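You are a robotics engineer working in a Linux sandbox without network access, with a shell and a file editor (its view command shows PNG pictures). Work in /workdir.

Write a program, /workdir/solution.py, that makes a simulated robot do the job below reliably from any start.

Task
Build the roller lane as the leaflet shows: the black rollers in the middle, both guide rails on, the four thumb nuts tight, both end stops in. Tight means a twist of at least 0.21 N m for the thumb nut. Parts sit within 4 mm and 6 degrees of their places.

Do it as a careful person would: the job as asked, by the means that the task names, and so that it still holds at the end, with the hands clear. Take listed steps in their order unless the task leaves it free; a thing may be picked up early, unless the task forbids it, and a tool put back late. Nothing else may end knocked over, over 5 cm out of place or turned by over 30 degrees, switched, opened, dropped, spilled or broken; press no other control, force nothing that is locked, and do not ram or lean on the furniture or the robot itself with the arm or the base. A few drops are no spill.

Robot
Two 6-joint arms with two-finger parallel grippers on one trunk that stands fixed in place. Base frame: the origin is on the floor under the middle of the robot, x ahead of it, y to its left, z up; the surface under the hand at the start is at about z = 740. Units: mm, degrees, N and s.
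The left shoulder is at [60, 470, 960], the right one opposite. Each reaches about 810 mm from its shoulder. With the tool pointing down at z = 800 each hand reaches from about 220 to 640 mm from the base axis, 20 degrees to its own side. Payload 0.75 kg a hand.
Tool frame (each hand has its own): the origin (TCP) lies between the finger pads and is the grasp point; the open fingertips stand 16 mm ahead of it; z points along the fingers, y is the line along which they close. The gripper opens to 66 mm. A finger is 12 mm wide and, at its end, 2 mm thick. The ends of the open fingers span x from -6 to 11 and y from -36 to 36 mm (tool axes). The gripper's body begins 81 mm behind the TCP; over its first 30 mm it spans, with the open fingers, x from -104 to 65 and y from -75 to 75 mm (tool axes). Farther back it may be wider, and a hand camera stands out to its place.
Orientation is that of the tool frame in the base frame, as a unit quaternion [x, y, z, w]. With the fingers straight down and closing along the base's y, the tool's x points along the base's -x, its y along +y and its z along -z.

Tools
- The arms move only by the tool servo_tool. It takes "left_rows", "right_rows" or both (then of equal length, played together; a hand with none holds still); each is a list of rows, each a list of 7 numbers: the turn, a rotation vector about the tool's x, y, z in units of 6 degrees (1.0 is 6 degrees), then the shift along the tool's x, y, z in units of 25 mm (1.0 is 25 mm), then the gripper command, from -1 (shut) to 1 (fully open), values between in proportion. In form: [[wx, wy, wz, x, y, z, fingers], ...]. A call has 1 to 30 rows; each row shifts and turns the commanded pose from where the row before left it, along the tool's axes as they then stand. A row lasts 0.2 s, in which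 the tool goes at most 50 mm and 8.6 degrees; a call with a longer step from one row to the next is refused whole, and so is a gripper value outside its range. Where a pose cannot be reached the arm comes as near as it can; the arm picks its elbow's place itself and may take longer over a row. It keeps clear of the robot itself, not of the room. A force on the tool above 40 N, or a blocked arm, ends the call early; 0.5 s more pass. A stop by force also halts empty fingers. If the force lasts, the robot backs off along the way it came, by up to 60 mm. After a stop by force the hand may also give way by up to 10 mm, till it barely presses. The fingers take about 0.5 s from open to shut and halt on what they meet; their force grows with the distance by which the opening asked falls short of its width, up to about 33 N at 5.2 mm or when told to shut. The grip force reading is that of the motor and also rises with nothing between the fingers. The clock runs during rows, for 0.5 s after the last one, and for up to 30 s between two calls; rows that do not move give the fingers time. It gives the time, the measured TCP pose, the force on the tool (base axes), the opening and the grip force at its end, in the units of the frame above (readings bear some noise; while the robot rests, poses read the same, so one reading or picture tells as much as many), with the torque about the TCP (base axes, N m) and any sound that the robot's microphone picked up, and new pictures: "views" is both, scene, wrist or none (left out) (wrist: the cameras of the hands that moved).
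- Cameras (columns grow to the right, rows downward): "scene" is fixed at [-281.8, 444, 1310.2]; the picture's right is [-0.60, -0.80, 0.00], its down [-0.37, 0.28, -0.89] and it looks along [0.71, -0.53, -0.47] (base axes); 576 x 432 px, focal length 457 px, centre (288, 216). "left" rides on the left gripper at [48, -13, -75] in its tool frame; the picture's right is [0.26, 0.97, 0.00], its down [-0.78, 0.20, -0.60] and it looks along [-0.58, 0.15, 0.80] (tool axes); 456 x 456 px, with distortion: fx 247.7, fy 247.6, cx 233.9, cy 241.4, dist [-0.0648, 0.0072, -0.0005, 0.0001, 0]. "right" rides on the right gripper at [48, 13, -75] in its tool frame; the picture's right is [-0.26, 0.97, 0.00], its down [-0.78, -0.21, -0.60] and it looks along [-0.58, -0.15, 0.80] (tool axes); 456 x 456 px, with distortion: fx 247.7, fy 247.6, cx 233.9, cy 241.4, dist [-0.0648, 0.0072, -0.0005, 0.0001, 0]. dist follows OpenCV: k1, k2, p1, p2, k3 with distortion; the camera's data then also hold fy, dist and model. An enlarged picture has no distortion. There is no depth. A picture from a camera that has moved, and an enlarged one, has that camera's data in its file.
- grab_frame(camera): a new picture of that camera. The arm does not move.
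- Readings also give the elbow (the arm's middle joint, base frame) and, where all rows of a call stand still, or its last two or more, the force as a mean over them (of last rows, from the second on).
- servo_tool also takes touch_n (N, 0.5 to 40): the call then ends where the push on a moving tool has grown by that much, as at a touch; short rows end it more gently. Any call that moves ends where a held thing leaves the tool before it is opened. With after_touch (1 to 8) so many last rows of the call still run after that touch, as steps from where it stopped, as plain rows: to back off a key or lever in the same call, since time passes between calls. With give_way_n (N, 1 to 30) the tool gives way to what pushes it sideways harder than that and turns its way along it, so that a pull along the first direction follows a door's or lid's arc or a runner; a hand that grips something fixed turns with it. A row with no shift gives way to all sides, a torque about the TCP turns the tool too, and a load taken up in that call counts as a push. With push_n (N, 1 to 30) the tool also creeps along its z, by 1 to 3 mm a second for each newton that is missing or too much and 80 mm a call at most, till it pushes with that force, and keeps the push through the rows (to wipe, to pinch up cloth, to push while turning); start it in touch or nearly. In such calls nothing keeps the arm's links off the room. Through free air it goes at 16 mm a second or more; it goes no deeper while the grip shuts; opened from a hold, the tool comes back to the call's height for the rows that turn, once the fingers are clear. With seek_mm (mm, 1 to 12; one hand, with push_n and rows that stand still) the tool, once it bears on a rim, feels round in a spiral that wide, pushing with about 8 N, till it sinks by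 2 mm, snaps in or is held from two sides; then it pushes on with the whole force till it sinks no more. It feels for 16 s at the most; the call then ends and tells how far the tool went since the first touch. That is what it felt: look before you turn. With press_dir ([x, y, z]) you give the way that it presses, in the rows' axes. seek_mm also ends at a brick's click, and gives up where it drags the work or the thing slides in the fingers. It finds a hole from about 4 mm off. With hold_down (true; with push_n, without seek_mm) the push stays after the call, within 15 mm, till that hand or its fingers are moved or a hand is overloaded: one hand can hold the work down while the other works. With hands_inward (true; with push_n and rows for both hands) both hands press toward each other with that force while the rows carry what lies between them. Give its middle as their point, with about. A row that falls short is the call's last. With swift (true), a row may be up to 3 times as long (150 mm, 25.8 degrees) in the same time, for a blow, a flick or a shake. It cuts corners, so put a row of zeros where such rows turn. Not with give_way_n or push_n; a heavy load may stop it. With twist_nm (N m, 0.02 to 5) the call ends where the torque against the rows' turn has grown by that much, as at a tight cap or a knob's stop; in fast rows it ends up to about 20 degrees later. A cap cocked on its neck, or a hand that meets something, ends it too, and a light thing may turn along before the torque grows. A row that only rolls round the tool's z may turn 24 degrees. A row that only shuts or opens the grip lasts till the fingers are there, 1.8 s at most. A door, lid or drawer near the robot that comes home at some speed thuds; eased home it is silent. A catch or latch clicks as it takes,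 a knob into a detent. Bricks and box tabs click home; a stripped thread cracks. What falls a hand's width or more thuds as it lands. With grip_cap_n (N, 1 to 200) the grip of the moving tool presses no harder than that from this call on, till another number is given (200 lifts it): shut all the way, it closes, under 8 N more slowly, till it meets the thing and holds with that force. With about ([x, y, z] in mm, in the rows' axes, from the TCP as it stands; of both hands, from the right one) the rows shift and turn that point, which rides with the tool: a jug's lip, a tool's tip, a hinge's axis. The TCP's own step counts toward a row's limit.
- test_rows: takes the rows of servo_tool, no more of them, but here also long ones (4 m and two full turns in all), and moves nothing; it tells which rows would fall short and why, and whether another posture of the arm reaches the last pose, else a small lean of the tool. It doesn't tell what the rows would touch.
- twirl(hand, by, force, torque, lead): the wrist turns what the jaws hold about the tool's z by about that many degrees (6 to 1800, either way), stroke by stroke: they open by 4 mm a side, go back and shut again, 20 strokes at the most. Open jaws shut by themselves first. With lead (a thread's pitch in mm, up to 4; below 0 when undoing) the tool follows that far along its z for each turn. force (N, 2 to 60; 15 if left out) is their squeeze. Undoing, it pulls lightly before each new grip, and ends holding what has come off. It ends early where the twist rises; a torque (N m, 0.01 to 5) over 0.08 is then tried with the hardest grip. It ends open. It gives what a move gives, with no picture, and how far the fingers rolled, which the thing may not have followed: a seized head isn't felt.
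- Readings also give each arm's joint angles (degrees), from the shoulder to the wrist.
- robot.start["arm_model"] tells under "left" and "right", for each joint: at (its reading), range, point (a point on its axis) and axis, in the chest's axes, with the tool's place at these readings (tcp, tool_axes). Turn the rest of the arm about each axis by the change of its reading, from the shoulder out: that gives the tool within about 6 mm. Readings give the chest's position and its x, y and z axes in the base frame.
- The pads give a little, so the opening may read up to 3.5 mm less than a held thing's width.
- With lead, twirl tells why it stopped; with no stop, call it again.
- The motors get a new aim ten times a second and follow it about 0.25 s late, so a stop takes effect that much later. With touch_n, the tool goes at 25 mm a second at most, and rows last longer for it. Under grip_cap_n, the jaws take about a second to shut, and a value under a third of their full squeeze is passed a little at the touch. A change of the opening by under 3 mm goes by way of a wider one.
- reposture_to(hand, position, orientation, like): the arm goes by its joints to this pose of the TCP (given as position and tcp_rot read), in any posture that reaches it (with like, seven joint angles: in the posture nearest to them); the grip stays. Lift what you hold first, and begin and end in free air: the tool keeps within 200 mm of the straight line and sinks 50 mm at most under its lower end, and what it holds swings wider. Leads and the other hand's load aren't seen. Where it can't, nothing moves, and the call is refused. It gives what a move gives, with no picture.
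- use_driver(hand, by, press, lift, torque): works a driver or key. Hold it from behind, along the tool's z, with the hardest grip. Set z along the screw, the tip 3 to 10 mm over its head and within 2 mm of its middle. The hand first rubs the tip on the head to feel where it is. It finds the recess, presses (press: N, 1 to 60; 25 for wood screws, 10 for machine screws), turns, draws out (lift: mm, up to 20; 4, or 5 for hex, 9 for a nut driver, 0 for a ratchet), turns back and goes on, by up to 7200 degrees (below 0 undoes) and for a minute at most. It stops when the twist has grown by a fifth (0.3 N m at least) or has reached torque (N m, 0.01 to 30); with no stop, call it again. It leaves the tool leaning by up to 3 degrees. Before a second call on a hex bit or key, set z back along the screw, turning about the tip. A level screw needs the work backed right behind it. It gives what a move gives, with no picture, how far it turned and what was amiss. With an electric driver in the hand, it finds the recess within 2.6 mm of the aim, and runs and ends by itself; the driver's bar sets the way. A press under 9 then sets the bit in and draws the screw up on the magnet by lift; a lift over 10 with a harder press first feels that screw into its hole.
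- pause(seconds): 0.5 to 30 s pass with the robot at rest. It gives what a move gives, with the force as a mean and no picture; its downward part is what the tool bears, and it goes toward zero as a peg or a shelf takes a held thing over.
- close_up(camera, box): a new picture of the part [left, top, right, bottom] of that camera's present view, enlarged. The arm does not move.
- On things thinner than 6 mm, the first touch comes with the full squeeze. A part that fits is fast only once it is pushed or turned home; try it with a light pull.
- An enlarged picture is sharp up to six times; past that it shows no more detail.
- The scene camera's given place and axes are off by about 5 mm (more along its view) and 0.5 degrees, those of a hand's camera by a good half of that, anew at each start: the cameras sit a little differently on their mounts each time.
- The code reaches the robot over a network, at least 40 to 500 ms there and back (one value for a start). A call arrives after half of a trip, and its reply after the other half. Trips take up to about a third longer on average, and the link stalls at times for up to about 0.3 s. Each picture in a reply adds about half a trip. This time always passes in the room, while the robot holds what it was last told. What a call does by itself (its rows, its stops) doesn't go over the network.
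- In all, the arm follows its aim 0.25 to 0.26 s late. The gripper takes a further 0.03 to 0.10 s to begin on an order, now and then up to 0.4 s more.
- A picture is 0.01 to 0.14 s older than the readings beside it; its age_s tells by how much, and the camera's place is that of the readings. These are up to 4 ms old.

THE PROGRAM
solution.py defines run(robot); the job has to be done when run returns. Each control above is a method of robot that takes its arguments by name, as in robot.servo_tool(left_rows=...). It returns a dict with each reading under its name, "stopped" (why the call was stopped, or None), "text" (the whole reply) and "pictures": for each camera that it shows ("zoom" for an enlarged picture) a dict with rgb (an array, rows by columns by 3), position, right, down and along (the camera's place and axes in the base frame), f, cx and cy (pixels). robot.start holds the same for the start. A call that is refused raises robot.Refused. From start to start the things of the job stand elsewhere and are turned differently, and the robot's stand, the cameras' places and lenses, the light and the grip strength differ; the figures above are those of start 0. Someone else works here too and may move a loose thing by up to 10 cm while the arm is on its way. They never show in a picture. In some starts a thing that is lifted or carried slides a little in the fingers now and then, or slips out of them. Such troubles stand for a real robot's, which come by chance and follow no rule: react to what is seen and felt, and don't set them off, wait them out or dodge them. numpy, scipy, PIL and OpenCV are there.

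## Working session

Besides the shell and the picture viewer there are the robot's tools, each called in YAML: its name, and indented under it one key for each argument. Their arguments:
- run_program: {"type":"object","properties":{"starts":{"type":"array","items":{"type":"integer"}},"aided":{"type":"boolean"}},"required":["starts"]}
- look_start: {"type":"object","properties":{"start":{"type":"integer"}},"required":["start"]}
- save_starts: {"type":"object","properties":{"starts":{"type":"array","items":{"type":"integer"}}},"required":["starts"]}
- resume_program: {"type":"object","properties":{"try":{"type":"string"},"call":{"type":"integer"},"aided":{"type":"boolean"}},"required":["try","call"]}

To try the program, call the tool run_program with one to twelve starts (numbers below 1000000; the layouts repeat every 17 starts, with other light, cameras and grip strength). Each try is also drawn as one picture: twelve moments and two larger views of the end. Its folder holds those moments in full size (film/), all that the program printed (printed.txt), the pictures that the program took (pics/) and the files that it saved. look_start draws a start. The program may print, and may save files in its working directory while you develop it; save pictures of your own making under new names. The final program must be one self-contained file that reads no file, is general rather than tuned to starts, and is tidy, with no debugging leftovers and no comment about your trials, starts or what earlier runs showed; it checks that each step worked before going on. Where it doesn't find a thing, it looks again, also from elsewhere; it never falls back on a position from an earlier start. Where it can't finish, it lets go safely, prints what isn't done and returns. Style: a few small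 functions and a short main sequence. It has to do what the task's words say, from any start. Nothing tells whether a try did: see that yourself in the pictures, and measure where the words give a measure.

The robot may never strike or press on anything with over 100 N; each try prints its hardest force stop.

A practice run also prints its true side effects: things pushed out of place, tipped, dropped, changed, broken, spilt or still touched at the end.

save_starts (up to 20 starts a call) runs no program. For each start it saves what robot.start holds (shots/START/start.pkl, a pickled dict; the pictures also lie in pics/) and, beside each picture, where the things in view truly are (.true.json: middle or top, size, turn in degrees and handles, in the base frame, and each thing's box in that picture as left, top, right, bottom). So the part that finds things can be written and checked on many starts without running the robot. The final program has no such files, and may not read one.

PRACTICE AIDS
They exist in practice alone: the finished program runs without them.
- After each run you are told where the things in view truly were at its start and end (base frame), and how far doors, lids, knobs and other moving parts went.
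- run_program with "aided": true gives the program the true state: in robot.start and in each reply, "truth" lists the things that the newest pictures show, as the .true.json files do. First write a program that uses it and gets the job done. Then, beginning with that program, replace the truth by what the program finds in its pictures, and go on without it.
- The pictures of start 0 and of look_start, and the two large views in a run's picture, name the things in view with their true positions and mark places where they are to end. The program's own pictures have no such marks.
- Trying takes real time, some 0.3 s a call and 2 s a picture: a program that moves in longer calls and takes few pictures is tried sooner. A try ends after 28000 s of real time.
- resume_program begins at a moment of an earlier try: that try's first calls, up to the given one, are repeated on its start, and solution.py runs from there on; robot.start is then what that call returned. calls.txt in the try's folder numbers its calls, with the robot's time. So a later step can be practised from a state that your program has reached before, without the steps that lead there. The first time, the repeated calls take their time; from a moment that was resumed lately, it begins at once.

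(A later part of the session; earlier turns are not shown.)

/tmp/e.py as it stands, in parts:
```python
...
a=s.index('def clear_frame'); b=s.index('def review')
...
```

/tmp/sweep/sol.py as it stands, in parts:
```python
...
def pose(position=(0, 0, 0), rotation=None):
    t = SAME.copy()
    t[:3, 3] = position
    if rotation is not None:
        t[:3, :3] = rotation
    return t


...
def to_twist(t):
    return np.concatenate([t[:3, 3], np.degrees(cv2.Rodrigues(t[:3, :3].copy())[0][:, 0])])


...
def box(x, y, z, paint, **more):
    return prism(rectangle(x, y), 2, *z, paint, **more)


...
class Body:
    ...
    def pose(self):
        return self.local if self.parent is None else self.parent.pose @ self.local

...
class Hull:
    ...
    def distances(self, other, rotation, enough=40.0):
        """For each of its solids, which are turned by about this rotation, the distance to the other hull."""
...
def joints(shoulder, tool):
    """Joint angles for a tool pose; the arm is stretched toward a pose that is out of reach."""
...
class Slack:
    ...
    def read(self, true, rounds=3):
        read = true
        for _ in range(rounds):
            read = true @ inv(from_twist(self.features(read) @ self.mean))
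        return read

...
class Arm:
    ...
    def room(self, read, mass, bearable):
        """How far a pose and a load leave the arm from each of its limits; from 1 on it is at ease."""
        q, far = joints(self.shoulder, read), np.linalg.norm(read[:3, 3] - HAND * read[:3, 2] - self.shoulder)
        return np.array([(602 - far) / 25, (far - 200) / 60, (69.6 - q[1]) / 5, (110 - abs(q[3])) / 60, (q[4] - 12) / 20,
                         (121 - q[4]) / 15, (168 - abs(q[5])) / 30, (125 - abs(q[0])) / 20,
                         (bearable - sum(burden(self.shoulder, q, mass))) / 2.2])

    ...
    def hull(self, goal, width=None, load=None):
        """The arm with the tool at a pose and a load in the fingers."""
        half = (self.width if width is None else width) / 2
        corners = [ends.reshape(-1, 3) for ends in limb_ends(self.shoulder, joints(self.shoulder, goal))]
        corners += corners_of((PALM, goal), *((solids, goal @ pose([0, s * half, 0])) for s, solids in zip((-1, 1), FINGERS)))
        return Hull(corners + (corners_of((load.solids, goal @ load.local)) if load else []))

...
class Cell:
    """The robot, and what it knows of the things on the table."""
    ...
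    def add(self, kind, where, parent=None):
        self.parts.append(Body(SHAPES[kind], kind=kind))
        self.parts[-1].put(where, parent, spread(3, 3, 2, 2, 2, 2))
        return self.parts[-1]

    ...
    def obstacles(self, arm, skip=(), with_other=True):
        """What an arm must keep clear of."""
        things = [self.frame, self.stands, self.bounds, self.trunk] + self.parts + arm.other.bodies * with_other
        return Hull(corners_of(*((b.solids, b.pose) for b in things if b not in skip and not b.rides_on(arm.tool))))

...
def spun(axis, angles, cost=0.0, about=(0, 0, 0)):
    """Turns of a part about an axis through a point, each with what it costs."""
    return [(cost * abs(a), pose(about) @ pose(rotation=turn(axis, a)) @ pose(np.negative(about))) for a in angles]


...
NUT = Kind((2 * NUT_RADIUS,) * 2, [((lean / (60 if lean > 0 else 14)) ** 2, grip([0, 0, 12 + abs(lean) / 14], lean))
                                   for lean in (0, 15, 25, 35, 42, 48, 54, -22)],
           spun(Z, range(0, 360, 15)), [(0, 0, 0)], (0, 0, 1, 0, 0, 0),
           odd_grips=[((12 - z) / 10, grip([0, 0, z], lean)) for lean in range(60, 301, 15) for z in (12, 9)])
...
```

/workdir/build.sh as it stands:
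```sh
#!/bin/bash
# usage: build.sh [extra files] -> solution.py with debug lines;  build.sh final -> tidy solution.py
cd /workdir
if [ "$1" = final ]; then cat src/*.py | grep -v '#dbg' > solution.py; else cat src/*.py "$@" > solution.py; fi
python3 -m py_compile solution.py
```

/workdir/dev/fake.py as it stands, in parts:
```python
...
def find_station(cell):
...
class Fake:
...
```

```bash
cd /workdir; grep -E "^MOVE|TROUBLE|WRENCH" /tmp/fake/12:595:100/trace.txt -h | cut -c1-200 | head -30; cat > dev/t_far2.py <<'E'
import sys,os; sys.path.insert(0,'/workdir/dev'); os.makedirs('/tmp/fake/x',exist_ok=True); os.chdir('/tmp/fake/x')
import numpy as np
from fake import S,Fake
v=list(map(int,sys.argv[1].split(':'))); f=Fake(v[0],v[1:]); cell=S.Cell(f); S.find_station(cell)
cell.squeeze=22
p=[p for p in cell.parts if p.kind=='nut'][int(sys.argv[2])]; print(p.position)
for arm in cell.arms:
  ob=cell.obstacles(arm,[p],with_other=False)
  for c,hold in S.NUT.grips:
    for _,t in S.NUT.turns:
        tool=p.pose@t@hold; r=arm.room(tool,0,S.LIFTS)
        if r.min()>-.3: print(arm.name,np.degrees(np.arcsin(hold[0,2])).round(),S.to_twist(t)[5].round(),tool[:3,2],S.joints(arm.shoulder,tool).round(),r.argmin(),r.min().round(2),arm.hull(tool,40).distances(ob,tool[:3,:3]).round())
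E
python3 dev/t_far2.py 13:595:-50 3 2>&1 | head -50
```

```text
MOVE left nut [611.  73. 740.] -> table [-210.  468.    0.] cost 0.81 grip -3.69 35.00 tilt 0.00 call 18
MOVE left steel [428. 435. 771.] -> steel roller 1 [   0.  -112.5   54.5] cost 2.03 grip -1.78 24.00 tilt 40.00 call 48
MOVE left black [584. 435. 771.] -> black roller 2 [  0.  -37.5  54.5] cost 1.25 grip 0.37 12.00 tilt 40.00 call 87
MOVE left black [662. 435. 771.] -> black roller 3 [ 0.  37.5 54.5] cost 1.36 grip 0.37 12.00 tilt 16.00 call 124
MOVE left steel [506. 435. 771.] -> steel roller 4 [  0.  112.5  54.5] cost 0.10 grip 0.37 12.00 tilt 0.00 call 162
MOVE left rail [448. 139. 740.] -> far guide rail [90.  0. 60.] cost 9.04 grip -69.51 40.00 tilt 18.00 call 205
MOVE left rail [386. 105. 740.] -> near guide rail [-90.   0.  60.] cost 0.04 grip 4.52 -12.00 tilt 0.00 call 241
MOVE right nut [ 496. -335.  740.] -> far right thumb nut [  90. -150.   64.] cost 1.61 grip -6.62 54.00 tilt 0.00 call 287
WRENCH right 50 25 54.00 call 319
MOVE right nut [ 431. -101.  740.] -> near right thumb nut [ -90. -150.   64.] cost 0.06 grip -0.17 15.00 tilt 0.00 call 432
WRENCH right 110 130 15.00 call 462
MOVE left nut [385. 568. 740.] -> far left thumb nut [ 90. 150.  64.] cost 0.20 grip -1.96 25.00 tilt 0.00 call 498
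WRENCH left 20 95 42.00 call 529
TROUBLE no hand can bring a part to the place of the near left thumb nut call 571
TROUBLE no hand can bring a part to the place of the near left thumb nut call 571
TROUBLE no hand can bring a part to the place of the near left thumb nut call 571
TROUBLE no hand can bring a part to the place of the near left thumb nut call 571
TROUBLE no hand can bring a part to the place of the near left thumb nut call 571
TROUBLE no hand can bring a part to the place of the near left thumb nut call 571
TROUBLE no hand can bring a part to the place of the near left thumb nut call 571
TROUBLE no hand can bring a part to the place of the near left thumb nut call 571
[594. -31. 740.]
left 48.0 -120.0 [ 0.4  -0.62 -0.67] [-40.  71.  40. -31.  26.  40.] 2 -0.19 [ 74.  51.  -1.  14.  75. -12.   7.   7.  -2.  -4.   7.  29.  32.  50.]
left 48.0 -105.0 [ 0.55 -0.5  -0.67] [-43.  69.  44.   3.  19.  -4.] 2 0.19 [ 74.  52.  -1.  14.  74. -24.   7.   4.  -8.  -6.   7.  29.  32.  33.]
left 54.0 -120.0 [ 0.44 -0.68 -0.59] [-39.  69.  48. -53.  18.  62.] 2 0.21 [ 74.  38. -10.   4.  68. -13.   7.   6.  -3.  -9.   7.  25.  26.  43.]
left 54.0 -105.0 [ 0.6  -0.54 -0.59] [-44.  67.  51.   9.   8. -10.] 4 -0.2 [ 75.  42. -10.   4.  68. -24.   7.   3.  -8. -11.   7.  25.  26.  29.]
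left 54.0 -90.0 [ 0.72 -0.37 -0.59] [-48.  69.  46.  55.  21. -65.] 2 0.08 [ 74.  59. -10.   4.  68. -24.   7.   4.  -9. -17.   7.  25.  21.  12.]
right 35.0 0.0 [ 0.26  0.51 -0.82] [ 35.  67.  41.  24.  43. -42.] 8 0.38 [75. 85. 16. 36. 92.  5.  6. 35. 42. 53.  6. 13.  6.  9.]
right 35.0 -45.0 [ 0.55  0.18 -0.82] [ 44.  66.  42. -22.  41.  39.] 8 0.4 [ 75. 101.  16.  35.  92. -11.   6.  35.  24.  27.   6.  15.   2.   8.]
right 35.0 -30.0 [ 0.48  0.31 -0.82] [41. 64. 48. -8. 34. 13.] 8 0.5 [ 75. 102.  16.  35.  90. -11.   6.  35.  36.  38.   6.  10.  -2.   4.]
right 35.0 -15.0 [ 0.38  0.43 -0.82] [ 38.  64.  48.  11.  34. -17.] 8 0.49 [75. 93. 16. 35. 90. -9.  6. 35. 44. 52.  6.  9. -1.  5.]
right 42.0 0.0 [ 0.3   0.6  -0.74] [ 34.  64.  52.  37.  32. -55.] 8 0.56 [75. 67.  7. 25. 84. -0.  6. 32. 37. 56.  6. 11.  3.  4.]
right 42.0 15.0 [ 0.14  0.65 -0.74] [ 31.  71.  37.  40.  49. -68.] 2 -0.24 [74. 66.  7. 36. 89. 28.  6. 32. 37. 43.  6. 20. 16. 17.]
right 42.0 -60.0 [ 0.67  0.04 -0.74] [ 47.  69.  40. -41.  46.  67.] 2 0.06 [ 74.  86.   7.  24.  83. -15.   6.  25.  10.   9.   6.  21.   6.   6.]
right 42.0 -45.0 [ 0.64  0.21 -0.74] [ 45.  63.  53. -36.  30.  53.] 8 0.59 [ 75.  87.   7.  24.  81. -21.   6.  32.  19.  16.   6.  12.  -2.  -0.]
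right 42.0 -30.0 [ 0.56  0.36 -0.74] [ 41.  60.  58. -16.  20.  21.] 4 0.42 [ 75.  88.   7.  24.  80. -22.   6.  32.  32.  29.   6.   7.  -5.  -3.]
right 42.0 -15.0 [ 0.45  0.5  -0.74] [ 37.  61.  58.  20.  21. -27.] 4 0.46 [ 75.  73.   7.  24.  82. -19.   6.  32.  37.  44.   6.   7.  -4.  -2.]
right 48.0 0.0 [ 0.34  0.66 -0.67] [ 33.  62.  58.  55.  27. -73.] 8 0.69 [75. 53. -1. 15. 77. -2.  7. 29. 32. 50.  7. 10.  2. -1.]
right 48.0 15.0 [ 0.15  0.73 -0.67] [ 30.  69.  44.  52.  44. -79.] 2 0.15 [74. 53. -1. 30. 83. 26.  7. 29. 32. 43.  7. 20. 15. 14.]
right 48.0 -60.0 [ 0.74  0.04 -0.67] [ 49.  68.  46. -53.  42.  79.] 2 0.41 [ 75.  80.  -1.  14.  74. -19.   7.  22.   6.   0.   7.  18.   3.  -2.]
right 48.0 -45.0 [ 0.71  0.23 -0.67] [ 45.  62.  59. -55.  25.  71.] 4 0.63 [ 75.  80.  -1.  14.  74. -21.   7.  29.  16.   8.   7.   9.  -6.  -6.]
right 48.0 -30.0 [ 0.62  0.4  -0.67] [ 41.  59.  64. -35.  11.  40.] 4 -0.06 [ 76.  74.  -1.  14.  74. -24.   7.  29.  29.  22.   7.   5.  -9. -10.]
right 48.0 -15.0 [ 0.5   0.55 -0.67] [ 37.  59.  64.  42.  12. -48.] 4 0.02 [ 76.  55.  -1.  14.  74. -23.   7.  29.  32.  40.   7.   5.  -6.  -8.]
right 54.0 0.0 [ 0.37  0.72 -0.59] [ 32.  62.  62.  77.  25. -95.] 3 0.56 [75. 38. -8.  4. 69. -3.  7. 25. 26. 43.  7.  9.  1. -3.]
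right 54.0 15.0 [ 0.17  0.79 -0.59] [ 29.  68.  48.  65.  43. -91.] 2 0.25 [ 74.  43. -10.  25.  76.  16.   7.  25.  26.  41.   7.  19.  15.  13.]
right 54.0 -60.0 [ 0.81  0.04 -0.59] [ 50.  67.  51. -66.  40.  92.] 2 0.5 [ 75.  75. -10.   5.  68. -17.   7.  20.   4.  -7.   7.  16.  -0. -11.]
right 54.0 -45.0 [ 0.77  0.25 -0.59] [ 46.  61.  64. -79.  23.  95.] 3 0.52 [ 75.  73. -10.   4.  68. -24.   7.  25.  13.   3.   7.   7.  -6. -14.]
right 54.0 -30.0 [ 0.68  0.44 -0.59] [  41.   59.   69. -102.    7.  107.] 4 -0.25 [ 76.  66. -10.   4.  68. -24.   7.  25.  26.  18.   7.   3.  -9. -17.]
right 54.0 -15.0 [ 0.54  0.6  -0.59] [  37.   59.   69.   96.    9. -103.] 4 -0.14 [ 76.  41. -10.   4.  68. -22.   7.  25.  26.  37.   7.   4.  -7. -15.]
```

```bash
cd /workdir; python3 dev/t_far2.py 12:595:100 3 2>&1 | awk '{print}' | cut -c1-170| head -60; cat /tmp/sweep/out.txt | grep -v "is built"; wc -l /tmp/sweep/out.txt
```

```text
[ 548. -110.  740.]
right 15.0 0.0 [ 0.    0.26 -0.97] [ 32.  61.  47.  14.  64. -62.] 8 0.65 [ 75. 111.   7.  37.  64.  29.   5.   9.   6.   6.  -4.  -7.  10.  28.]
right 15.0 15.0 [-0.06  0.25 -0.97] [ 32.  65.  39.  15.  72. -76.] 8 0.51 [ 75. 103.  12.  31.  64.   8.   5.  19.   9.  14.   4.  -0.  12.  30.]
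right 15.0 -120.0 [ 0.22 -0.13 -0.97] [ 41.  65.  39. -15.  72.  76.] 8 0.51 [ 75. 109.  23.  39.  56.   5.   5.   9.   5.  19.   5.  13.   8.  21.]
right 15.0 -105.0 [ 0.25 -0.07 -0.97] [ 41.  61.  47. -14.  64.  62.] 8 0.65 [ 75. 113.  17.  39.  56.  19.   5.  19.  17.  26.   5.   4.  -2.  17.]
right 15.0 -90.0 [ 0.26 -0.   -0.97] [ 40.  58.  53. -12.  58.  46.] 8 0.77 [ 76. 120.  15.  45.  57.  27.   5.  29.  28.  34.   5.  -2.  -2.  10.]
right 15.0 -75.0 [ 0.25  0.06 -0.97] [38. 57. 57. -8. 53. 28.] 8 0.85 [ 76. 125.  18.  54.  62.  28.   5.  24.  19.  30.  -2. -12.  -2.  18.]
right 15.0 -60.0 [ 0.23  0.13 -0.97] [37. 56. 59. -3. 51. 10.] 8 0.89 [ 76. 128.  23.  57.  66.  30.   5.  18.  15.  21.  -6. -12.  -2.  18.]
right 15.0 -45.0 [ 0.19  0.18 -0.97] [ 36.  56.  59.   3.  51. -10.] 8 0.89 [ 76. 129.  19.  57.  70.  37.   5.  20.  19.  20. -10. -16.  -1.  18.]
right 15.0 -30.0 [ 0.13  0.22 -0.97] [ 34.  57.  57.   8.  53. -29.] 8 0.85 [ 76. 123.  12.  50.  70.  45.   5.  20.  19.  19. -11. -14.   3.  21.]
right 15.0 -15.0 [ 0.07  0.25 -0.97] [ 33.  58.  53.  12.  58. -46.] 8 0.77 [ 76. 117.   7.  47.  66.  41.   5.  15.  14.  14.  -9. -11.   7.  25.]
right 25.0 0.0 [ 0.01  0.42 -0.91] [ 29.  58.  57.  26.  55. -73.] 8 0.85 [ 76. 104.  -1.  30.  68.  29.   6.   7.   6.   6.  -1.   1.  14.  32.]
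right 25.0 15.0 [-0.1   0.41 -0.91] [ 29.  63.  46.  26.  67. -85.] 8 0.62 [75. 92. -1. 21. 67.  4.  6. 11. -2. -0.  6.  8. 18. 36.]
right 25.0 -120.0 [ 0.36 -0.22 -0.91] [ 44.  63.  46. -26.  67.  85.] 8 0.62 [ 75. 102.   8.  27.  60.   1.   6.   4.  -0.  11.   6.   7.  -1.  11.]
right 25.0 -105.0 [ 0.41 -0.12 -0.91] [ 43.  58.  57. -26.  55.  73.] 8 0.85 [ 76. 117.   6.  31.  63.  18.   6.  17.  14.  19.   6.  -4.  -8.   3.]
right 25.0 -90.0 [ 0.42 -0.01 -0.91] [ 42.  54.  65. -24.  45.  58.] 8 1.05 [ 77. 121.  11.  42.  61.  21.   6.  29.  28.  31.   3. -10.  -8.   8.]
right 25.0 -75.0 [ 0.41  0.1  -0.91] [ 40.  51.  70. -18.  37.  38.] 8 1.2 [ 77. 128.  18.  47.  65.  23.   6.  35.  30.  41.  -5. -14.  -8.  11.]
right 25.0 -60.0 [ 0.37  0.2  -0.91] [38. 50. 73. -7. 33. 14.] 4 1.04 [ 77. 133.  26.  48.  71.  27.   6.  25.  20.  32.  -9. -16.  -7.  11.]
right 25.0 -45.0 [ 0.3   0.29 -0.91] [ 35.  50.  73.   7.  33. -14.] 4 1.04 [ 77. 134.  22.  57.  72.  37.   6.  20.  19.  23. -13. -18.  -3.  15.]
right 25.0 -30.0 [ 0.22  0.36 -0.91] [ 33.  51.  70.  18.  37. -38.] 8 1.19 [ 77. 130.  12.  56.  71.  48.   6.  20.  19.  19. -11. -13.   3.  20.]
right 25.0 -15.0 [ 0.12  0.41 -0.91] [ 31.  54.  65.  24.  45. -58.] 8 1.05 [ 77. 116.  -1.  44.  72.  45.   6.  15.  14.  14.  -7.  -8.   9.  27.]
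right 35.0 0.0 [ 0.01  0.57 -0.82] [ 26.  56.  64.  41.  50. -87.] 8 1.01 [ 76.  91. -12.  24.  62.  29.   6.   7.   6.   6.   2.  10.  19.  37.]
right 35.0 15.0 [-0.14  0.56 -0.82] [ 25.  63.  49.  38.  65. -94.] 8 0.69 [ 75.  75. -12.   7.  61.   1.   6.   4.  -9. -10.   6.  17.  24.  41.]
right 35.0 -120.0 [ 0.49 -0.3  -0.82] [ 47.  63.  50. -38.  65.  94.] 8 0.69 [ 75.  94.  -4.  19.  70.   2.   6.   1.  -0.   5.   6.   1. -11.  -3.]
right 35.0 -105.0 [ 0.55 -0.16 -0.82] [ 46.  56.  64. -41.  50.  87.] 8 1.01 [ 76. 112.   2.  29.  68.  12.   6.  15.  14.  14.   6.  -8. -16.  -5.]
right 35.0 -90.0 [ 0.57 -0.01 -0.82] [ 44.  51.  74. -43.  37.  76.] 3 1.12 [ 77. 122.  10.  42.  70.  18.   6.  28.  28.  28.  -2. -14. -16.   3.]
right 35.0 -75.0 [ 0.56  0.14 -0.82] [ 42.  48.  80. -39.  25.  60.] 4 0.64 [ 78. 133.  20.  41.  74.  20.   6.  30.  29.  41.  -9. -14. -11.   5.]
right 35.0 -60.0 [ 0.5   0.28 -0.82] [ 38.  47.  83. -19.  16.  26.] 4 0.2 [ 78. 140.  27.  50.  76.  27.   6.  31.  29.  43. -13. -18. -10.   8.]
right 35.0 -45.0 [ 0.41  0.4  -0.82] [ 35.  47.  83.  20.  16. -27.] 4 0.21 [ 78. 141.  27.  56.  74.  39.   6.  24.  21.  31. -13. -18.  -4.  14.]
right 35.0 -30.0 [ 0.3   0.49 -0.82] [ 31.  48.  80.  39.  25. -60.] 4 0.65 [ 78. 134.  13.  57.  71.  40.   6.  20.  19.  21. -11. -11.   4.  21.]
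right 35.0 -15.0 [ 0.16  0.55 -0.82] [ 28.  51.  74.  43.  37. -77.] 3 1.12 [ 77. 113.  -5.  45.  66.  42.   6.  15.  14.  14.  -4.  -2.  12.  30.]
right 42.0 0.0 [ 0.01  0.67 -0.74] [ 25.  56.  67.  52.  50. -97.] 3 0.96 [ 76.  82. -21.  24.  58.  29.   6.   7.   6.   6.   4.  14.  23.  41.]
right 42.0 15.0 [-0.16  0.65 -0.74] [  23.   64.   51.   46.   66. -101.] 8 0.72 [ 75.  61. -21.  -1.  53.  -1.   6.   0. -10. -12.   6.  22.  25.  43.]
right 42.0 -120.0 [ 0.57 -0.34 -0.74] [ 49.  64.  51. -46.  66. 101.] 8 0.72 [ 75.  87.  -5.  18.  60.   0.   6.   0.  -0.   4.   6.  -2. -12.  -9.]
right 42.0 -105.0 [ 0.64 -0.18 -0.74] [ 48.  56.  67. -53.  49.  97.] 3 0.96 [ 76. 108.   2.  28.  61.  11.   6.  14.  14.  14.   4. -13. -20.  -5.]
right 42.0 -90.0 [ 0.67 -0.01 -0.74] [ 46.  51.  78. -60.  35.  93.] 3 0.84 [ 77. 121.  11.  43.  66.  18.   6.  27.  28.  28.  -4. -18. -17.   1.]
right 42.0 -75.0 [ 0.65  0.16 -0.74] [ 43.  48.  85. -66.  21.  87.] 4 0.43 [ 78. 134.  22.  45.  72.  18.   6.  27.  23.  41. -13. -14. -12.   4.]
right 42.0 -60.0 [ 0.59  0.32 -0.74] [ 39.  46.  89. -63.   7.  70.] 4 -0.24 [ 78. 138.  27.  46.  80.  30.   6.  27.  26.  41. -16. -18. -10.   8.]
right 42.0 -45.0 [ 0.48  0.46 -0.74] [ 34.  46.  89.  63.   7. -70.] 4 -0.23 [ 78. 138.  31.  54.  77.  32.   6.  30.  25.  38. -13. -16.  -4.  14.]
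right 42.0 -30.0 [ 0.34  0.57 -0.74] [ 30.  48.  85.  66.  21. -87.] 4 0.44 [ 78. 133.  14.  62.  72.  32.   6.  20.  19.  25. -10.  -7.   6.  23.]
right 42.0 -15.0 [ 0.18  0.64 -0.74] [ 27.  51.  78.  59.  35. -93.] 3 0.84 [ 77. 109.  -5.  42.  64.  32.   6.  15.  14.  14.  -2.   4.  15.  33.]
right 48.0 0.0 [ 0.01  0.74 -0.67] [  23.   57.   69.   62.   50. -106.] 3 0.8 [ 76.  74. -22.  24.  53.  21.   7.   7.   6.   6.   4.  18.  17.  35.]
right 48.0 15.0 [-0.18  0.72 -0.67] [  22.   65.   51.   53.   67. -106.] 8 0.73 [ 75.  47. -29.  -5.  47.  -1.   7.  -2. -11. -13.   7.  24.  21.  39.]
right 48.0 -120.0 [ 0.64 -0.38 -0.67] [ 51.  65.  52. -53.  67. 106.] 8 0.74 [ 75.  85.  -5.  18.  54.   1.   7.  -0.  -0.   4.   7.  -3. -18. -10.]
right 48.0 -105.0 [ 0.71 -0.2  -0.67] [ 50.  57.  69. -62.  50. 106.] 3 0.8 [ 76. 108.   2.  29.  54.   8.   7.  13.  14.  14.   2. -12. -20. -10.]
right 48.0 -90.0 [ 0.74 -0.01 -0.67] [ 47.  51.  81. -74.  35. 108.] 3 0.6 [ 77. 118.  12.  41.  62.   8.   7.  24.  25.  28.  -5. -18. -18.   0.]
right 48.0 -75.0 [ 0.72  0.18 -0.67] [ 44.  48.  89. -92.  22. 113.] 3 0.29 [ 78. 124.  22.  42.  71.   8.   7.  21.  17.  35. -14. -13. -12.   4.]
right 48.0 -30.0 [ 0.38  0.64 -0.67] [  29.   48.   89.   92.   22. -113.] 3 0.3 [ 78. 124.  16.  59.  75.  21.   7.  23.  19.  29.  -7.  -3.   7.  25.]
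right 48.0 -15.0 [ 0.2   0.71 -0.67] [  25.   51.   81.   74.   35. -108.] 3 0.6 [ 77. 104.  -4.  46.  63.  21.   7.  15.  14.  16.  -1.   8.  18.  35.]
right 54.0 0.0 [ 0.01  0.81 -0.59] [  22.   58.   70.   70.   53. -114.] 3 0.66 [ 76.  64. -22.  24.  47.  11.   7.   7.   6.   6.   5.  17.  12.  28.]
right 54.0 15.0 [-0.2   0.78 -0.59] [  20.   67.   51.   59.   69. -110.] 2 0.54 [ 75.  31. -37. -10.  40.  -4.   7.  -5. -11. -14.   7.  20.  18.  35.]
right 54.0 -120.0 [ 0.69 -0.42 -0.59] [ 52.  67.  51. -59.  69. 110.] 2 0.56 [ 75.  81. -10.  18.  48.   4.   6.  -0.  -0.   5.   7.  -6. -17. -17.]
right 54.0 -105.0 [ 0.78 -0.22 -0.59] [ 51.  58.  70. -70.  52. 114.] 3 0.66 [ 76. 100.   1.  30.  50.  -3.   7.  13.  14.  14.   1. -13. -24. -11.]
right 54.0 -90.0 [ 0.81 -0.01 -0.59] [ 49.  52.  83. -87.  38. 120.] 3 0.39 [ 77. 111.  15.  42.  62.  -3.   7.  20.  21.  28.  -7. -18. -18.   0.]
right 54.0 -75.0 [ 0.78  0.2  -0.59] [  45.   49.   92. -112.   26.  133.] 3 -0.03 [ 78. 112.  22.  45.  68.  -1.   7.  16.  11.  29. -16. -13. -11.   4.]
right 54.0 -30.0 [ 0.42  0.69 -0.59] [  28.   49.   92.  112.   26. -133.] 3 -0.03 [ 78. 108.  18.  49.  75.  11.   7.  25.  23.  32.  -5.   0.   9.  27.]
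right 54.0 -15.0 [ 0.22  0.78 -0.59] [  24.   52.   83.   87.   38. -120.] 3 0.39 [77. 97. -3. 41. 60. 11.  7. 15. 14. 18.  1. 11. 16. 28.]
right -22.0 60.0 [ 0.32 -0.19 -0.93] [ 44.  63.  45. -23.  68. -97.] 8 0.6 [ 75. 103.   3.  26.  36.  43.   6.  -1.  -8.   4.   6.   0.  -0.  10.]
right -22.0 75.0 [ 0.36 -0.1  -0.93] [  43.   58.   56.  -23.   57. -110.] 8 0.83 [ 76. 116.   6.  32.  46.  44.   6.  -7. -10.  -5.   6.  15.  14.  16.]
right -22.0 90.0 [ 0.37 -0.01 -0.93] [  42.   54.   63.  -20.   48. -126.] 8 1.01 [ 76. 122.  11.  41.  51.  45.  -0. -10. -10.   8.   6.  28.  28.  29.]
13:595:-50 :: 13:595:-50 Stopped: there is no place to leave the nut Not done: steel roller 1, black roller 2, black roller 3, steel roller 4, far guide rail, near guide rail, far right thumb nut, near right thumb nut, far left thumb nut, near left thumb nut, left end stop, right end stop 
12:595:100 :: 12:595:100 Stopped: no hand can bring a part to the place of the near left thumb nut Not done: near left thumb nut, left end stop, right end stop 
23 /tmp/sweep/out.txt
```

```bash
cd /workdir; python3 - <<'E'
import sys; sys.path.insert(0,'/workdir/dev'); from ed import sub
sub('h_','spun(Z, range(0, 360, 15)), [(0, 0, 0)]','spun(Z, range(0, 360, 6)), [(0, 0, 0)]')
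E
./build.sh dev/tools.py; cp solution.py /tmp/sweep/sol.py;  (time python3 dev/fake.py 13:595:-50 12:595:100) 2>&1 | tail; grep -E "^MOVE.*nut|TROUBLE|WRENCH" /tmp/fake/13:595:-50/trace.txt /tmp/fake/12:595:100/trace.txt -h | cut -c1-200 | head -40;  cat /tmp/sweep/out.txt | grep -v "is built"; wc -l /tmp/sweep/out.txt
```

```text
Still running in the background as job /tmp/bash_jobs.1000/6af68733e64c (pid 12217).
```

```bash
cat /tmp/bash_jobs.1000/6af68733e64c/stdout
```

```text
13:595:-50 The roller lane is built.
12:595:100 Stopped: no hand can bring a part to the place of the near left thumb nut
Not done: near left thumb nut, left end stop, right end stop

real	11m17.704s
user	7m6.113s
sys	0m0.431s
MOVE right nut [594. -31. 740.] -> table [ -80. -468.    0.] cost 1.53 grip -4.83 42.00 tilt 0.00 call 18
MOVE right nut [ 448. -264.  740.] -> far right thumb nut [  90. -150.   64.] cost 0.39 grip -3.69 35.00 tilt 0.00 call 312
WRENCH right 70 90 42.00 call 346
MOVE right nut [ 412. -505.  740.] -> near right thumb nut [ -90. -150.   64.] cost 0.00 grip 2.50 0.00 tilt 0.00 call 392
WRENCH right 25 130 0.00 call 422
MOVE right nut [ 386. -259.  740.] -> table [-210.   52.    0.] cost 3.19 grip 2.50 0.00 tilt 0.00 call 458
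MOVE left nut [385.   2. 740.] -> far left thumb nut [ 90. 150.  64.] cost 0.69 grip -5.76 48.00 tilt 0.00 call 484
WRENCH left 355 50 48.00 call 516
MOVE right nut [ 515. -518.  740.] -> near left thumb nut [-90. 150.  64.] cost 1.33 grip -4.83 42.00 tilt 0.00 call 583
WRENCH left 305 130 0.00 call 616
MOVE left nut [611.  73. 740.] -> table [-210.  468.    0.] cost 0.70 grip -3.69 35.00 tilt 0.00 call 18
MOVE right nut [ 496. -335.  740.] -> far right thumb nut [  90. -150.   64.] cost 1.88 grip -6.62 54.00 tilt 0.00 call 288
WRENCH right 50 25 54.00 call 320
MOVE right nut [ 431. -101.  740.] -> near right thumb nut [ -90. -150.   64.] cost 0.06 grip -0.17 15.00 tilt 0.00 call 432
WRENCH right 110 130 15.00 call 462
MOVE left nut [385. 568. 740.] -> far left thumb nut [ 90. 150.  64.] cost 0.22 grip -1.96 25.00 tilt 0.00 call 498
WRENCH left 20 95 42.00 call 529
TROUBLE no hand can bring a part to the place of the near left thumb nut call 571
TROUBLE no hand can bring a part to the place of the near left thumb nut call 571
TROUBLE no hand can bring a part to the place of the near left thumb nut call 571
TROUBLE no hand can bring a part to the place of the near left thumb nut call 571
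TROUBLE no hand can bring a part to the place of the near left thumb nut call 571
TROUBLE no hand can bring a part to the place of the near left thumb nut call 571
TROUBLE no hand can bring a part to the place of the near left thumb nut call 571
TROUBLE no hand can bring a part to the place of the near left thumb nut call 571
13:595:-50 :: 13:595:-50 Stopped: there is no place to leave the nut Not done: steel roller 1, black roller 2, black roller 3, steel roller 4, far guide rail, near guide rail, far right thumb nut, near right thumb nut, far left thumb nut, near left thumb nut, left end stop, right end stop 
12:595:100 :: 12:595:100 Stopped: no hand can bring a part to the place of the near left thumb nut Not done: near left thumb nut, left end stop, right end stop 
15:595:100 :: 15:595:100 Stopped: there is no place to leave the nut Not done: steel roller 1, black roller 2, black roller 3, steel roller 4, far guide rail, near guide rail, far right thumb nut, near right thumb nut, far left thumb nut, near left thumb nut, left end stop, right end stop 
41 /tmp/sweep/out.txt
```

```bash
cd /workdir; python3 dev/t_far.py 12:595:100 2>&1 | tail -12;  python3 dev/t_far2.py 12:595:100 3 2>&1 | python3 -c "
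import sys,re
R=[]
for l in sys.stdin:
    v=l.rsplit('[',1)[-1].strip(' ]\n').split()
    if len(v)==14:
        v=list(map(float,v)); R.append((min(min(v[:6])-4,min(v)),l.strip()))
for r in sorted(R,reverse=True)[:12]: print(r)
"; cat /tmp/sweep/out.txt | grep -v "is built" | cut -c1-150; wc -l /tmp/sweep/out.txt
```

```text
    left 1.17 42.0 -0.74
[ 496. -335.  740.]
    right 0.0 0.0 -1.0
    right 0.06 15.0 -0.97
    right 0.17 25.0 -0.91
    right 0.34 35.0 -0.82
    right 0.49 42.0 -0.74
    right 0.64 48.0 -0.67
    right 0.81 54.0 -0.59
    right 2.47 -22.0 -0.93
[ 548. -110.  740.]
    right 0.77 15.0 -0.97
(4.0, 'right 15.0 -114.0 [ 0.23 -0.11 -0.97] [ 41.  64.  43. -15.  68.  71.] 8 0.57 [ 75. 109.  21.  38.  56.  10.   5.  13.  10.  21.   5.  10.   4.  19.]')
(1.0, 'right 15.0 -120.0 [ 0.22 -0.13 -0.97] [ 41.  65.  39. -15.  72.  76.] 8 0.51 [ 75. 109.  23.  39.  56.   5.   5.   9.   5.  19.   5.  13.   8.  21.]')
(0.0, 'right 15.0 18.0 [-0.08  0.25 -0.97] [ 32.  67.  37.  15.  74. -79.] 0 0.43 [ 75. 102.  14.  31.  64.   4.   5.  21.  11.  16.   5.   1.  12.  30.]')
(0.0, 'right 15.0 -108.0 [ 0.24 -0.08 -0.97] [ 41.  62.  46. -14.  65.  65.] 8 0.62 [ 75. 111.  18.  38.  56.  16.   5.  17.  15.  24.   5.   6.   0.  18.]')
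(-1.0, 'right 15.0 -126.0 [ 0.21 -0.16 -0.97] [ 41.  68.  34. -15.  75.  82.] 0 0.33 [ 75. 109.  25.  39.  56.   3.   5.   5.   0.  18.   5.  18.  12.  24.]')
(-2.0, 'right 15.0 12.0 [-0.05  0.25 -0.97] [ 32.  64.  41.  15.  70. -74.] 8 0.54 [ 75. 105.  11.  32.  64.  12.   5.  16.   6.  12.   2.  -2.  12.  30.]')
(-2.0, 'right 15.0 -96.0 [ 0.26 -0.03 -0.97] [ 40.  59.  51. -13.  60.  52.] 8 0.72 [ 76. 117.  15.  42.  56.  26.   5.  25.  24.  31.   5.   0.  -2.  11.]')
(-2.0, 'right 15.0 -90.0 [ 0.26 -0.   -0.97] [ 40.  58.  53. -12.  58.  46.] 8 0.77 [ 76. 120.  15.  45.  57.  27.   5.  29.  28.  34.   5.  -2.  -2.  10.]')
(-2.0, 'right 15.0 -132.0 [ 0.19 -0.18 -0.97] [ 41.  70.  29. -15.  80.  87.] 2 -0.18 [ 74. 109.  27.  40.  56.   3.   5.   0.  -2.  18.   5.  22.  17.  27.]')
(-2.0, 'right 15.0 -102.0 [ 0.25 -0.06 -0.97] [ 40.  61.  49. -14.  62.  59.] 8 0.68 [ 75. 114.  16.  40.  56.  22.   5.  21.  20.  27.   5.   3.  -2.  14.]')
(-3.0, 'right 54.0 -24.0 [ 0.34  0.73 -0.59] [  26.   50.   89.  100.   31. -127.] 3 0.16 [ 77. 104.   9.  51.  69.  11.   7.  21.  19.  26.  -3.   5.  14.  29.]')
(-3.0, 'right 54.0 -18.0 [ 0.26  0.76 -0.59] [  25.   52.   85.   91.   36. -122.] 3 0.32 [ 77. 103.   1.  45.  63.  11.   7.  17.  16.  21.  -0.   9.  17.  28.]')
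13:595:-50 :: 13:595:-50 Stopped: there is no place to leave the nut Not done: steel roller 1, black roller 2, black roller 3, steel roller 4, far gui
12:595:100 :: 12:595:100 Stopped: no hand can bring a part to the place of the near left thumb nut Not done: near left thumb nut, left end stop, right
15:595:100 :: 15:595:100 Stopped: there is no place to leave the nut Not done: steel roller 1, black roller 2, black roller 3, steel roller 4, far gui
42 /tmp/sweep/out.txt
```

```bash
cd /workdir; python3 - <<'E'
import sys; sys.path.insert(0,'/workdir/dev'); from ed import sub
sub('k_','''anywhere in the frame."""
    inside = [box((-60, 60), (-165, 165), (0, 30), "table")]''','''anywhere between the bars and their ends."""
    inside = [box((-60, 60), (-220, 220), (0, 30), "table")]''')
E
./build.sh dev/tools.py; cp solution.py /tmp/sweep/sol.py; sleep 570; cat /tmp/sweep/out.txt | grep -v "is built" | cut -c1-150; wc -l /tmp/sweep/out.txt
```

```text
13:595:-50 :: 13:595:-50 Stopped: there is no place to leave the nut Not done: steel roller 1, black roller 2, black roller 3, steel roller 4, far gui
12:595:100 :: 12:595:100 Stopped: no hand can bring a part to the place of the near left thumb nut Not done: near left thumb nut, left end stop, right
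15:595:100 :: 15:595:100 Stopped: there is no place to leave the nut Not done: steel roller 1, black roller 2, black roller 3, steel roller 4, far gui
63 /tmp/sweep/out.txt
```

```bash
cd /workdir; cat src/*.py | grep -v '#dbg' > /tmp/final.py; awk 'length>120' /tmp/final.py | wc -l; awk 'length>125' /tmp/final.py | wc -l; awk 'length>130' /tmp/final.py | wc -l; wc /tmp/final.py; python3 -m pyflakes /tmp/final.py 2>&1 | head; python3 - <<'E'
import ast,re
src=open('/tmp/final.py').read(); t=ast.parse(src)
names=set()
for n in ast.walk(t):
    if isinstance(n,(ast.FunctionDef,ast.ClassDef)): names.add(n.name)
    if isinstance(n,ast.Name) and isinstance(n.ctx,ast.Store): names.add(n.id)
    if isinstance(n,ast.Attribute) and isinstance(n.ctx,ast.Store): names.add(n.attr)
    if isinstance(n,ast.arg): names.add(n.arg)
for k in sorted(names):
    if len(re.findall(r'\b'+k+r'\b',src))<2: print('once',k)
for f in ast.walk(t):
    if isinstance(f,ast.FunctionDef):
        st={n.id for n in ast.walk(f) if isinstance(n,ast.Name) and isinstance(n.ctx,ast.Store)}|{a.arg for a in f.args.args}
        ld={n.id for n in ast.walk(f) if isinstance(n,ast.Name) and isinstance(n.ctx,ast.Load)}
        if st-ld-{'_','self'}: print('unused in',f.name,st-ld)
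        if f.end_lineno-f.lineno>28: print('long',f.name,f.end_lineno-f.lineno)
E
grep -n '' /tmp/final.py | awk 'length>126' | cut -c1-170
```

```text
45
26
12
  2093  13593 105189 /tmp/final.py
python3.13: No module named pyflakes
once __lt__
long fit 34
unused in sight {'edges'}
long take 32
long place 30
unused in review {'edges'}
long __init__ 44
199:            distances[near] = np.maximum(distances[near], apart(*self.extent(directions, mine), *other.extent(directions, theirs)))
309:    solids += [cylinder(np.add(TRAY, (x, y)), 2.5, 2, TRAY_Z, 15, "grey", 6, sharp=False) for x in 36 * both for y in 36 * both]
345:    plate = [(-88.5, 25.5), (88.5, 25.5), (88.5, STOP_TOP - 4), (84.5, STOP_TOP), (-84.5, STOP_TOP), (-88.5, STOP_TOP - 4)]
398:            "stop": [[(s * x, 0, z) for x, z in ((0, 0), (75, 0), (75, 25.5), (88.5, 25.5), (88.5, STOP_TOP), (0, STOP_TOP))]
487:        self.plain = np.isin(paint, paint_ids("table", "black")) & (cv2.morphologyEx(np.uint8(paint), cv2.MORPH_GRADIENT, np.ones((5, 5))) == 0)
523:    """The way the colour changes across edges. Beside a coloured part the table may lie in shadow, so brightness counts less."""
655:    good = np.concatenate([((e.quality > .3) & (np.abs(e.error()) < 1.2 * e.noise))[e.of(body) & e.telling] for e in edges])
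733:    """For eight directions, how near each pixel is to an edge that runs so, in a paint, and that nothing known accounts for."""
740:    apart = [cv2.distanceTransform(np.uint8(~edges | (np.abs(np.sin(heading - k * np.pi / 8)) > .3)), cv2.DIST_L2, 3) for k in range(8)]
747:    dashes = [a + (b - a) * np.c_[[s, s + .02]] for line in CONTOURS[kind] for a, b in zip(np.array(line), np.array(line[1:]))
759:            total += picture.support(starts, (np.arctan2(run[..., 1], run[..., 0]) * 8 / np.pi).round().astype(int) % 8, near).mean(1)
985:        corners += corners_of((PALM, goal), *((solids, goal @ pose([0, s * half, 0])) for s, solids in zip((-1, 1), FINGERS)))
1106:            edges, covs = fit(pictures, self.bodies(), wanted, [*carriers, *parts], priors=believed + [p.local for p in parts])
1202:        cost += arm.strain(tool) + (np.maximum([abs(q[0]) - 60, q[2] - 125, abs(q[5]) - 110], 0) / [20, 20, 80]) @ [1, 1, 1]
1343:        yield 2 * (rank > 0 and not cell.setbacks), hunt(by_colour(pictures, apply(rest, points), paints), poses, [4, 4, 0, 0, 0, 4]) @ rest
1367:    votes = np.concatenate([p.support(points, cast([part], p.camera.position, unit(points - p.camera.position))[1]) for p in pictures])
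1486:RAIL = Kind((5, RAIL_FOOT), grips_along((0, -30, 30, -55, -65, -75, -83, -90, -99), 26, (-25, -12, 0, 15, 30, 40, 48), 60, 60),
1489:RIM_GRIPS = [(0, grip([x, 0, z], lean + more)) for x, z, lean in ((-72, 54, 90), (72, 54, -90), (-50, 16, 180), (50, 16, 180))
1494:            [(-80, 0, 25), (80, 0, 25)], (1, 1, 0, 1, 0, 0), spun(X, (0, 3, -3, 6, -6), .3, (0, 0, 66)), RIM_GRIPS + EAR_GRIPS)
1503:    """A place for a part, in lane axes. The part comes to it from hover, meets its rim and is in at depth, all above it."""
1522:STOP_SEATS = [Seat(f"{side} end stop", "stop", pose([0, y, STOP_Z]), 48, 62) for side, y in (("left", SLOT_Y), ("right", -SLOT_Y))]
1541:    places = [pose([x, y, 0], ALONG) for x in (-210, -165, -80, 0, 60) for y in range(-468, 469, 52) if x < -150 or abs(y) > 200]
1557:        seats += [Seat("hand", part.kind, pose([x, middle[1], 165 - height], turn(Z, -90 * arm.side)), hover=0, turns=turns,
1558:                       grips=grips_along(grips, height, (36, 45), 50, 100), giver=arm) for arm in cell.arms if not arm.other.held]
1568:        self.cost, self.arm, self.part, self.seat, self.hold, self.first, self.last = cost, arm, part, seat, hold, first, last
1592:    return [(cost, hold) for cost, hold in grips if abs(apply(hold, PAD)[0]) * MASSES[part.kind] < LEVERAGE * cell.squeeze]
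1632:                more, first = easiest(arm, hold, part.pose, kind.picks, 35, obstacles, kind.jaws(hold)[1], 6, MASSES[part.kind], LIFTS)
1639:    tool, (shut, wide), other = where @ hold, kind.jaws(hold), arm.other.hull(where @ other_hold, kind.jaws(other_hold)[0])
1640:    return min(arm.clearance(shifted(tool, back * way_out(tool)), other, width) for back, width in ((0, shut), (0, wide), (15, wide), (35, wide)))
1647:    seconds, middle = combined(kind.turns, firm(cell, part, kind.grips)[:12]), (cell.left.shoulder + cell.right.shoulder) / 2
1654:            cost += pick.cost + pick.arm.strain(tools[0], mass) + max(TABLE_EDGE + 90 - apply(inv(cell.frame.pose), at)[0], 0) / 60
1656:                cost += sum(pick.arm.other.strain(shifted(tools[1], back * way_out(tools[1])), mass, LIFTS) for back in (0, 50))
1659:        if room_between(pick.arm, kind, where, pick.hold, second) > 3 and room_between(pick.arm.other, kind, where, second, pick.hold) > 3:
1674:                  for stage in stages(cell, parts[0]) for arm in cell.arms if arm is not stage.giver and best.cost > detour]
1755:    before, (part.local, part.parent, arm.held) = (part.local, part.parent), (inv(move.hold) @ from_twist(slid), arm.tool, part)
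1859:    part.put(shifted(home, (seat.depth - 1) * Z) @ min((t for _, t in KINDS[part.kind].turns), key=lambda t: gap(t, move.last)[1]), None, part.cov)
1938:        """Turns the nut down from a height, at last in short strokes. Tells whether it then resists as a tight one does."""
```

```bash
cd /workdir; grep -n '#dbg' src/*.py | cut -c1-210; sed -n 80,200p dev/tools.py; cat /tmp/sweep/out.txt | grep -v "is built" | cut -c1-150; wc -l /tmp/sweep/out.txt
```

```text
src/d_arm.py:100:        self.force, self.torque, self.grip_force = np.array(get("wrist_force")), np.array(self.torque), get("finger_force")  #dbg
src/e_cell.py:86:            trace("   lengthwise", [(p.kind, s) for p, s in shifts])  #dbg
src/f_move.py:61:    trace("travel", arm.name, len(best[1]), best[0], arm.q - arm.target)  #dbg
src/g_find.py:41:    trace("align", best[0], gap(believed, best[1]))  #dbg
src/g_find.py:86:    trace("dark", dark)  #dbg
src/g_find.py:89:    show(cell.measure([picture]), "rack")  #dbg
src/g_find.py:105:            trace("denied", part.kind, part.position, share, count)  #dbg
src/g_find.py:175:                trace("   candidate", kind, rank, part.position, share, count, painted(pictures, part))  #dbg
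src/g_find.py:196:            snap(cell, closer, None, "closer", kind=kind)  #dbg
src/g_find.py:215:        show(confirm(cell, pictures, cell.on(None)), "survey")  #dbg
src/g_find.py:216:        report(cell)  #dbg
src/g_find.py:231:    show(edges, part.kind)  #dbg
src/g_find.py:232:    trace("locate", part.kind, to_twist(inv(believed) @ part.pose), [agreement([e], part) for e in edges])  #dbg
src/g_find.py:244:        trace("  hunted", to_twist(inv(believed) @ part.pose), [agreement([e], part) for e in edges])  #dbg
src/i_carry.py:47:        show(edges, "pick")  #dbg
src/i_carry.py:48:        trace("sight", part.kind, to_twist(inv(believed) @ part.pose), agreement(edges, part), error_of(cell, part))  #dbg
src/i_carry.py:73:    trace("gripped", part.kind, to_twist(inv(tool(0)) @ arm.pose), arm.opening)  #dbg
src/i_carry.py:121:        trace("   down %.1f h %.1f lag %.1f stalls %d" % (level, height(), lag, stalls), arm.miss(goal, points)[:, :2].ravel())  #dbg
src/i_carry.py:174:    trace("in hand", error_of(cell, part))  #dbg
src/i_carry.py:188:        trace("PLACED", seat.name, misfit(part, home, seat), error_of(cell, part))  #dbg
src/i_carry.py:196:    trace("MOVE", move.arm.name, move.part.kind, move.part.position, "->", move.seat.name, move.seat.local[:3, 3], "cost", move.cost, "grip", move.hold[0, 3], np.degrees(np.arcsin(move.hold[0
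src/j_nut.py:47:        gripped, twist = arm.opening, max(twists)  #dbg
src/j_nut.py:48:        if halting: trace("   halts", width, twists)  #dbg
src/j_nut.py:49:        trace("   stroke h %.1f len %d op %.1f twist %.2f lag %.1f" % (height, length, gripped, twist, to_twist(self.pose(height, first - length) @ inv(arm.pose))[5]), arm.miss(self.pose(max(hei
src/j_nut.py:80:        trace("HEIGHT", height, error_of(arm.cell, nut))  #dbg
src/j_nut.py:92:    trace("WRENCH", wrench.arm.name, wrench.first, wrench.length, np.degrees(np.arcsin(wrench.hold[0, 2])), "call", cell.n)  #dbg
src/k_main.py:31:            trace("TROUBLE", trouble, "call", cell.n)  #dbg
src/k_main.py:71:    show(edges, "review")  #dbg
src/k_main.py:73:        trace("REVIEW", seat.name, seat in cell.built and [misfit(cell.built[seat], cell.frame.pose @ seat.local, seat), agreement(edges, cell.built[seat])])  #dbg
        parts=[(p.kind,p.local.copy(),names.get(id(p.parent)),p.cov) for p in cell.parts],built={s.name:cell.parts.index(p) for s,p in cell.built.items()})
def snap(cell,pictures,part,tag,**more):
    who=lambda p:'scene' if p.camera is cell.scene_camera else 'left' if p.camera is cell.left.camera else 'right'
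    pics=[dict(who=who(p),png=cv2.imencode('.png',p.raw.astype(np.uint8))[1],f=p.scale[0],fy=p.scale[1],cx=p.centre[0]+PIXEL_MIDDLE,cy=p.centre[1]+PIXEL_MIDDLE,dist=p.dist) for p in pictures]
    T=cell.robot.start.get('truth')
    pickle.dump(dict(state=state_of(cell),pics=pics,part=cell.parts.index(part) if part in cell.parts else None,truth=getattr(cell,'last_truth',None),start_truth=T,**more),open('snap_%04d_%s.pkl'%(cell.n,tag),'wb'))
_locate=locate
def locate(cell,pictures,part,doubt,*a,**k):
    snap(cell,pictures,part,'locate',doubt=doubt); return _locate(cell,pictures,part,doubt,*a,**k)
_confirm=confirm
def confirm(cell,pictures,parts,*a,**k):
    snap(cell,pictures,parts[0] if parts else None,'confirm',parts=[cell.parts.index(p) for p in parts]); return _confirm(cell,pictures,parts,*a,**k)
13:595:-50 :: 13:595:-50 Stopped: there is no place to leave the nut Not done: steel roller 1, black roller 2, black roller 3, steel roller 4, far gui
12:595:100 :: 12:595:100 Stopped: no hand can bring a part to the place of the near left thumb nut Not done: near left thumb nut, left end stop, right
15:595:100 :: 15:595:100 Stopped: there is no place to leave the nut Not done: steel roller 1, black roller 2, black roller 3, steel roller 4, far gui
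65 /tmp/sweep/out.txt
```

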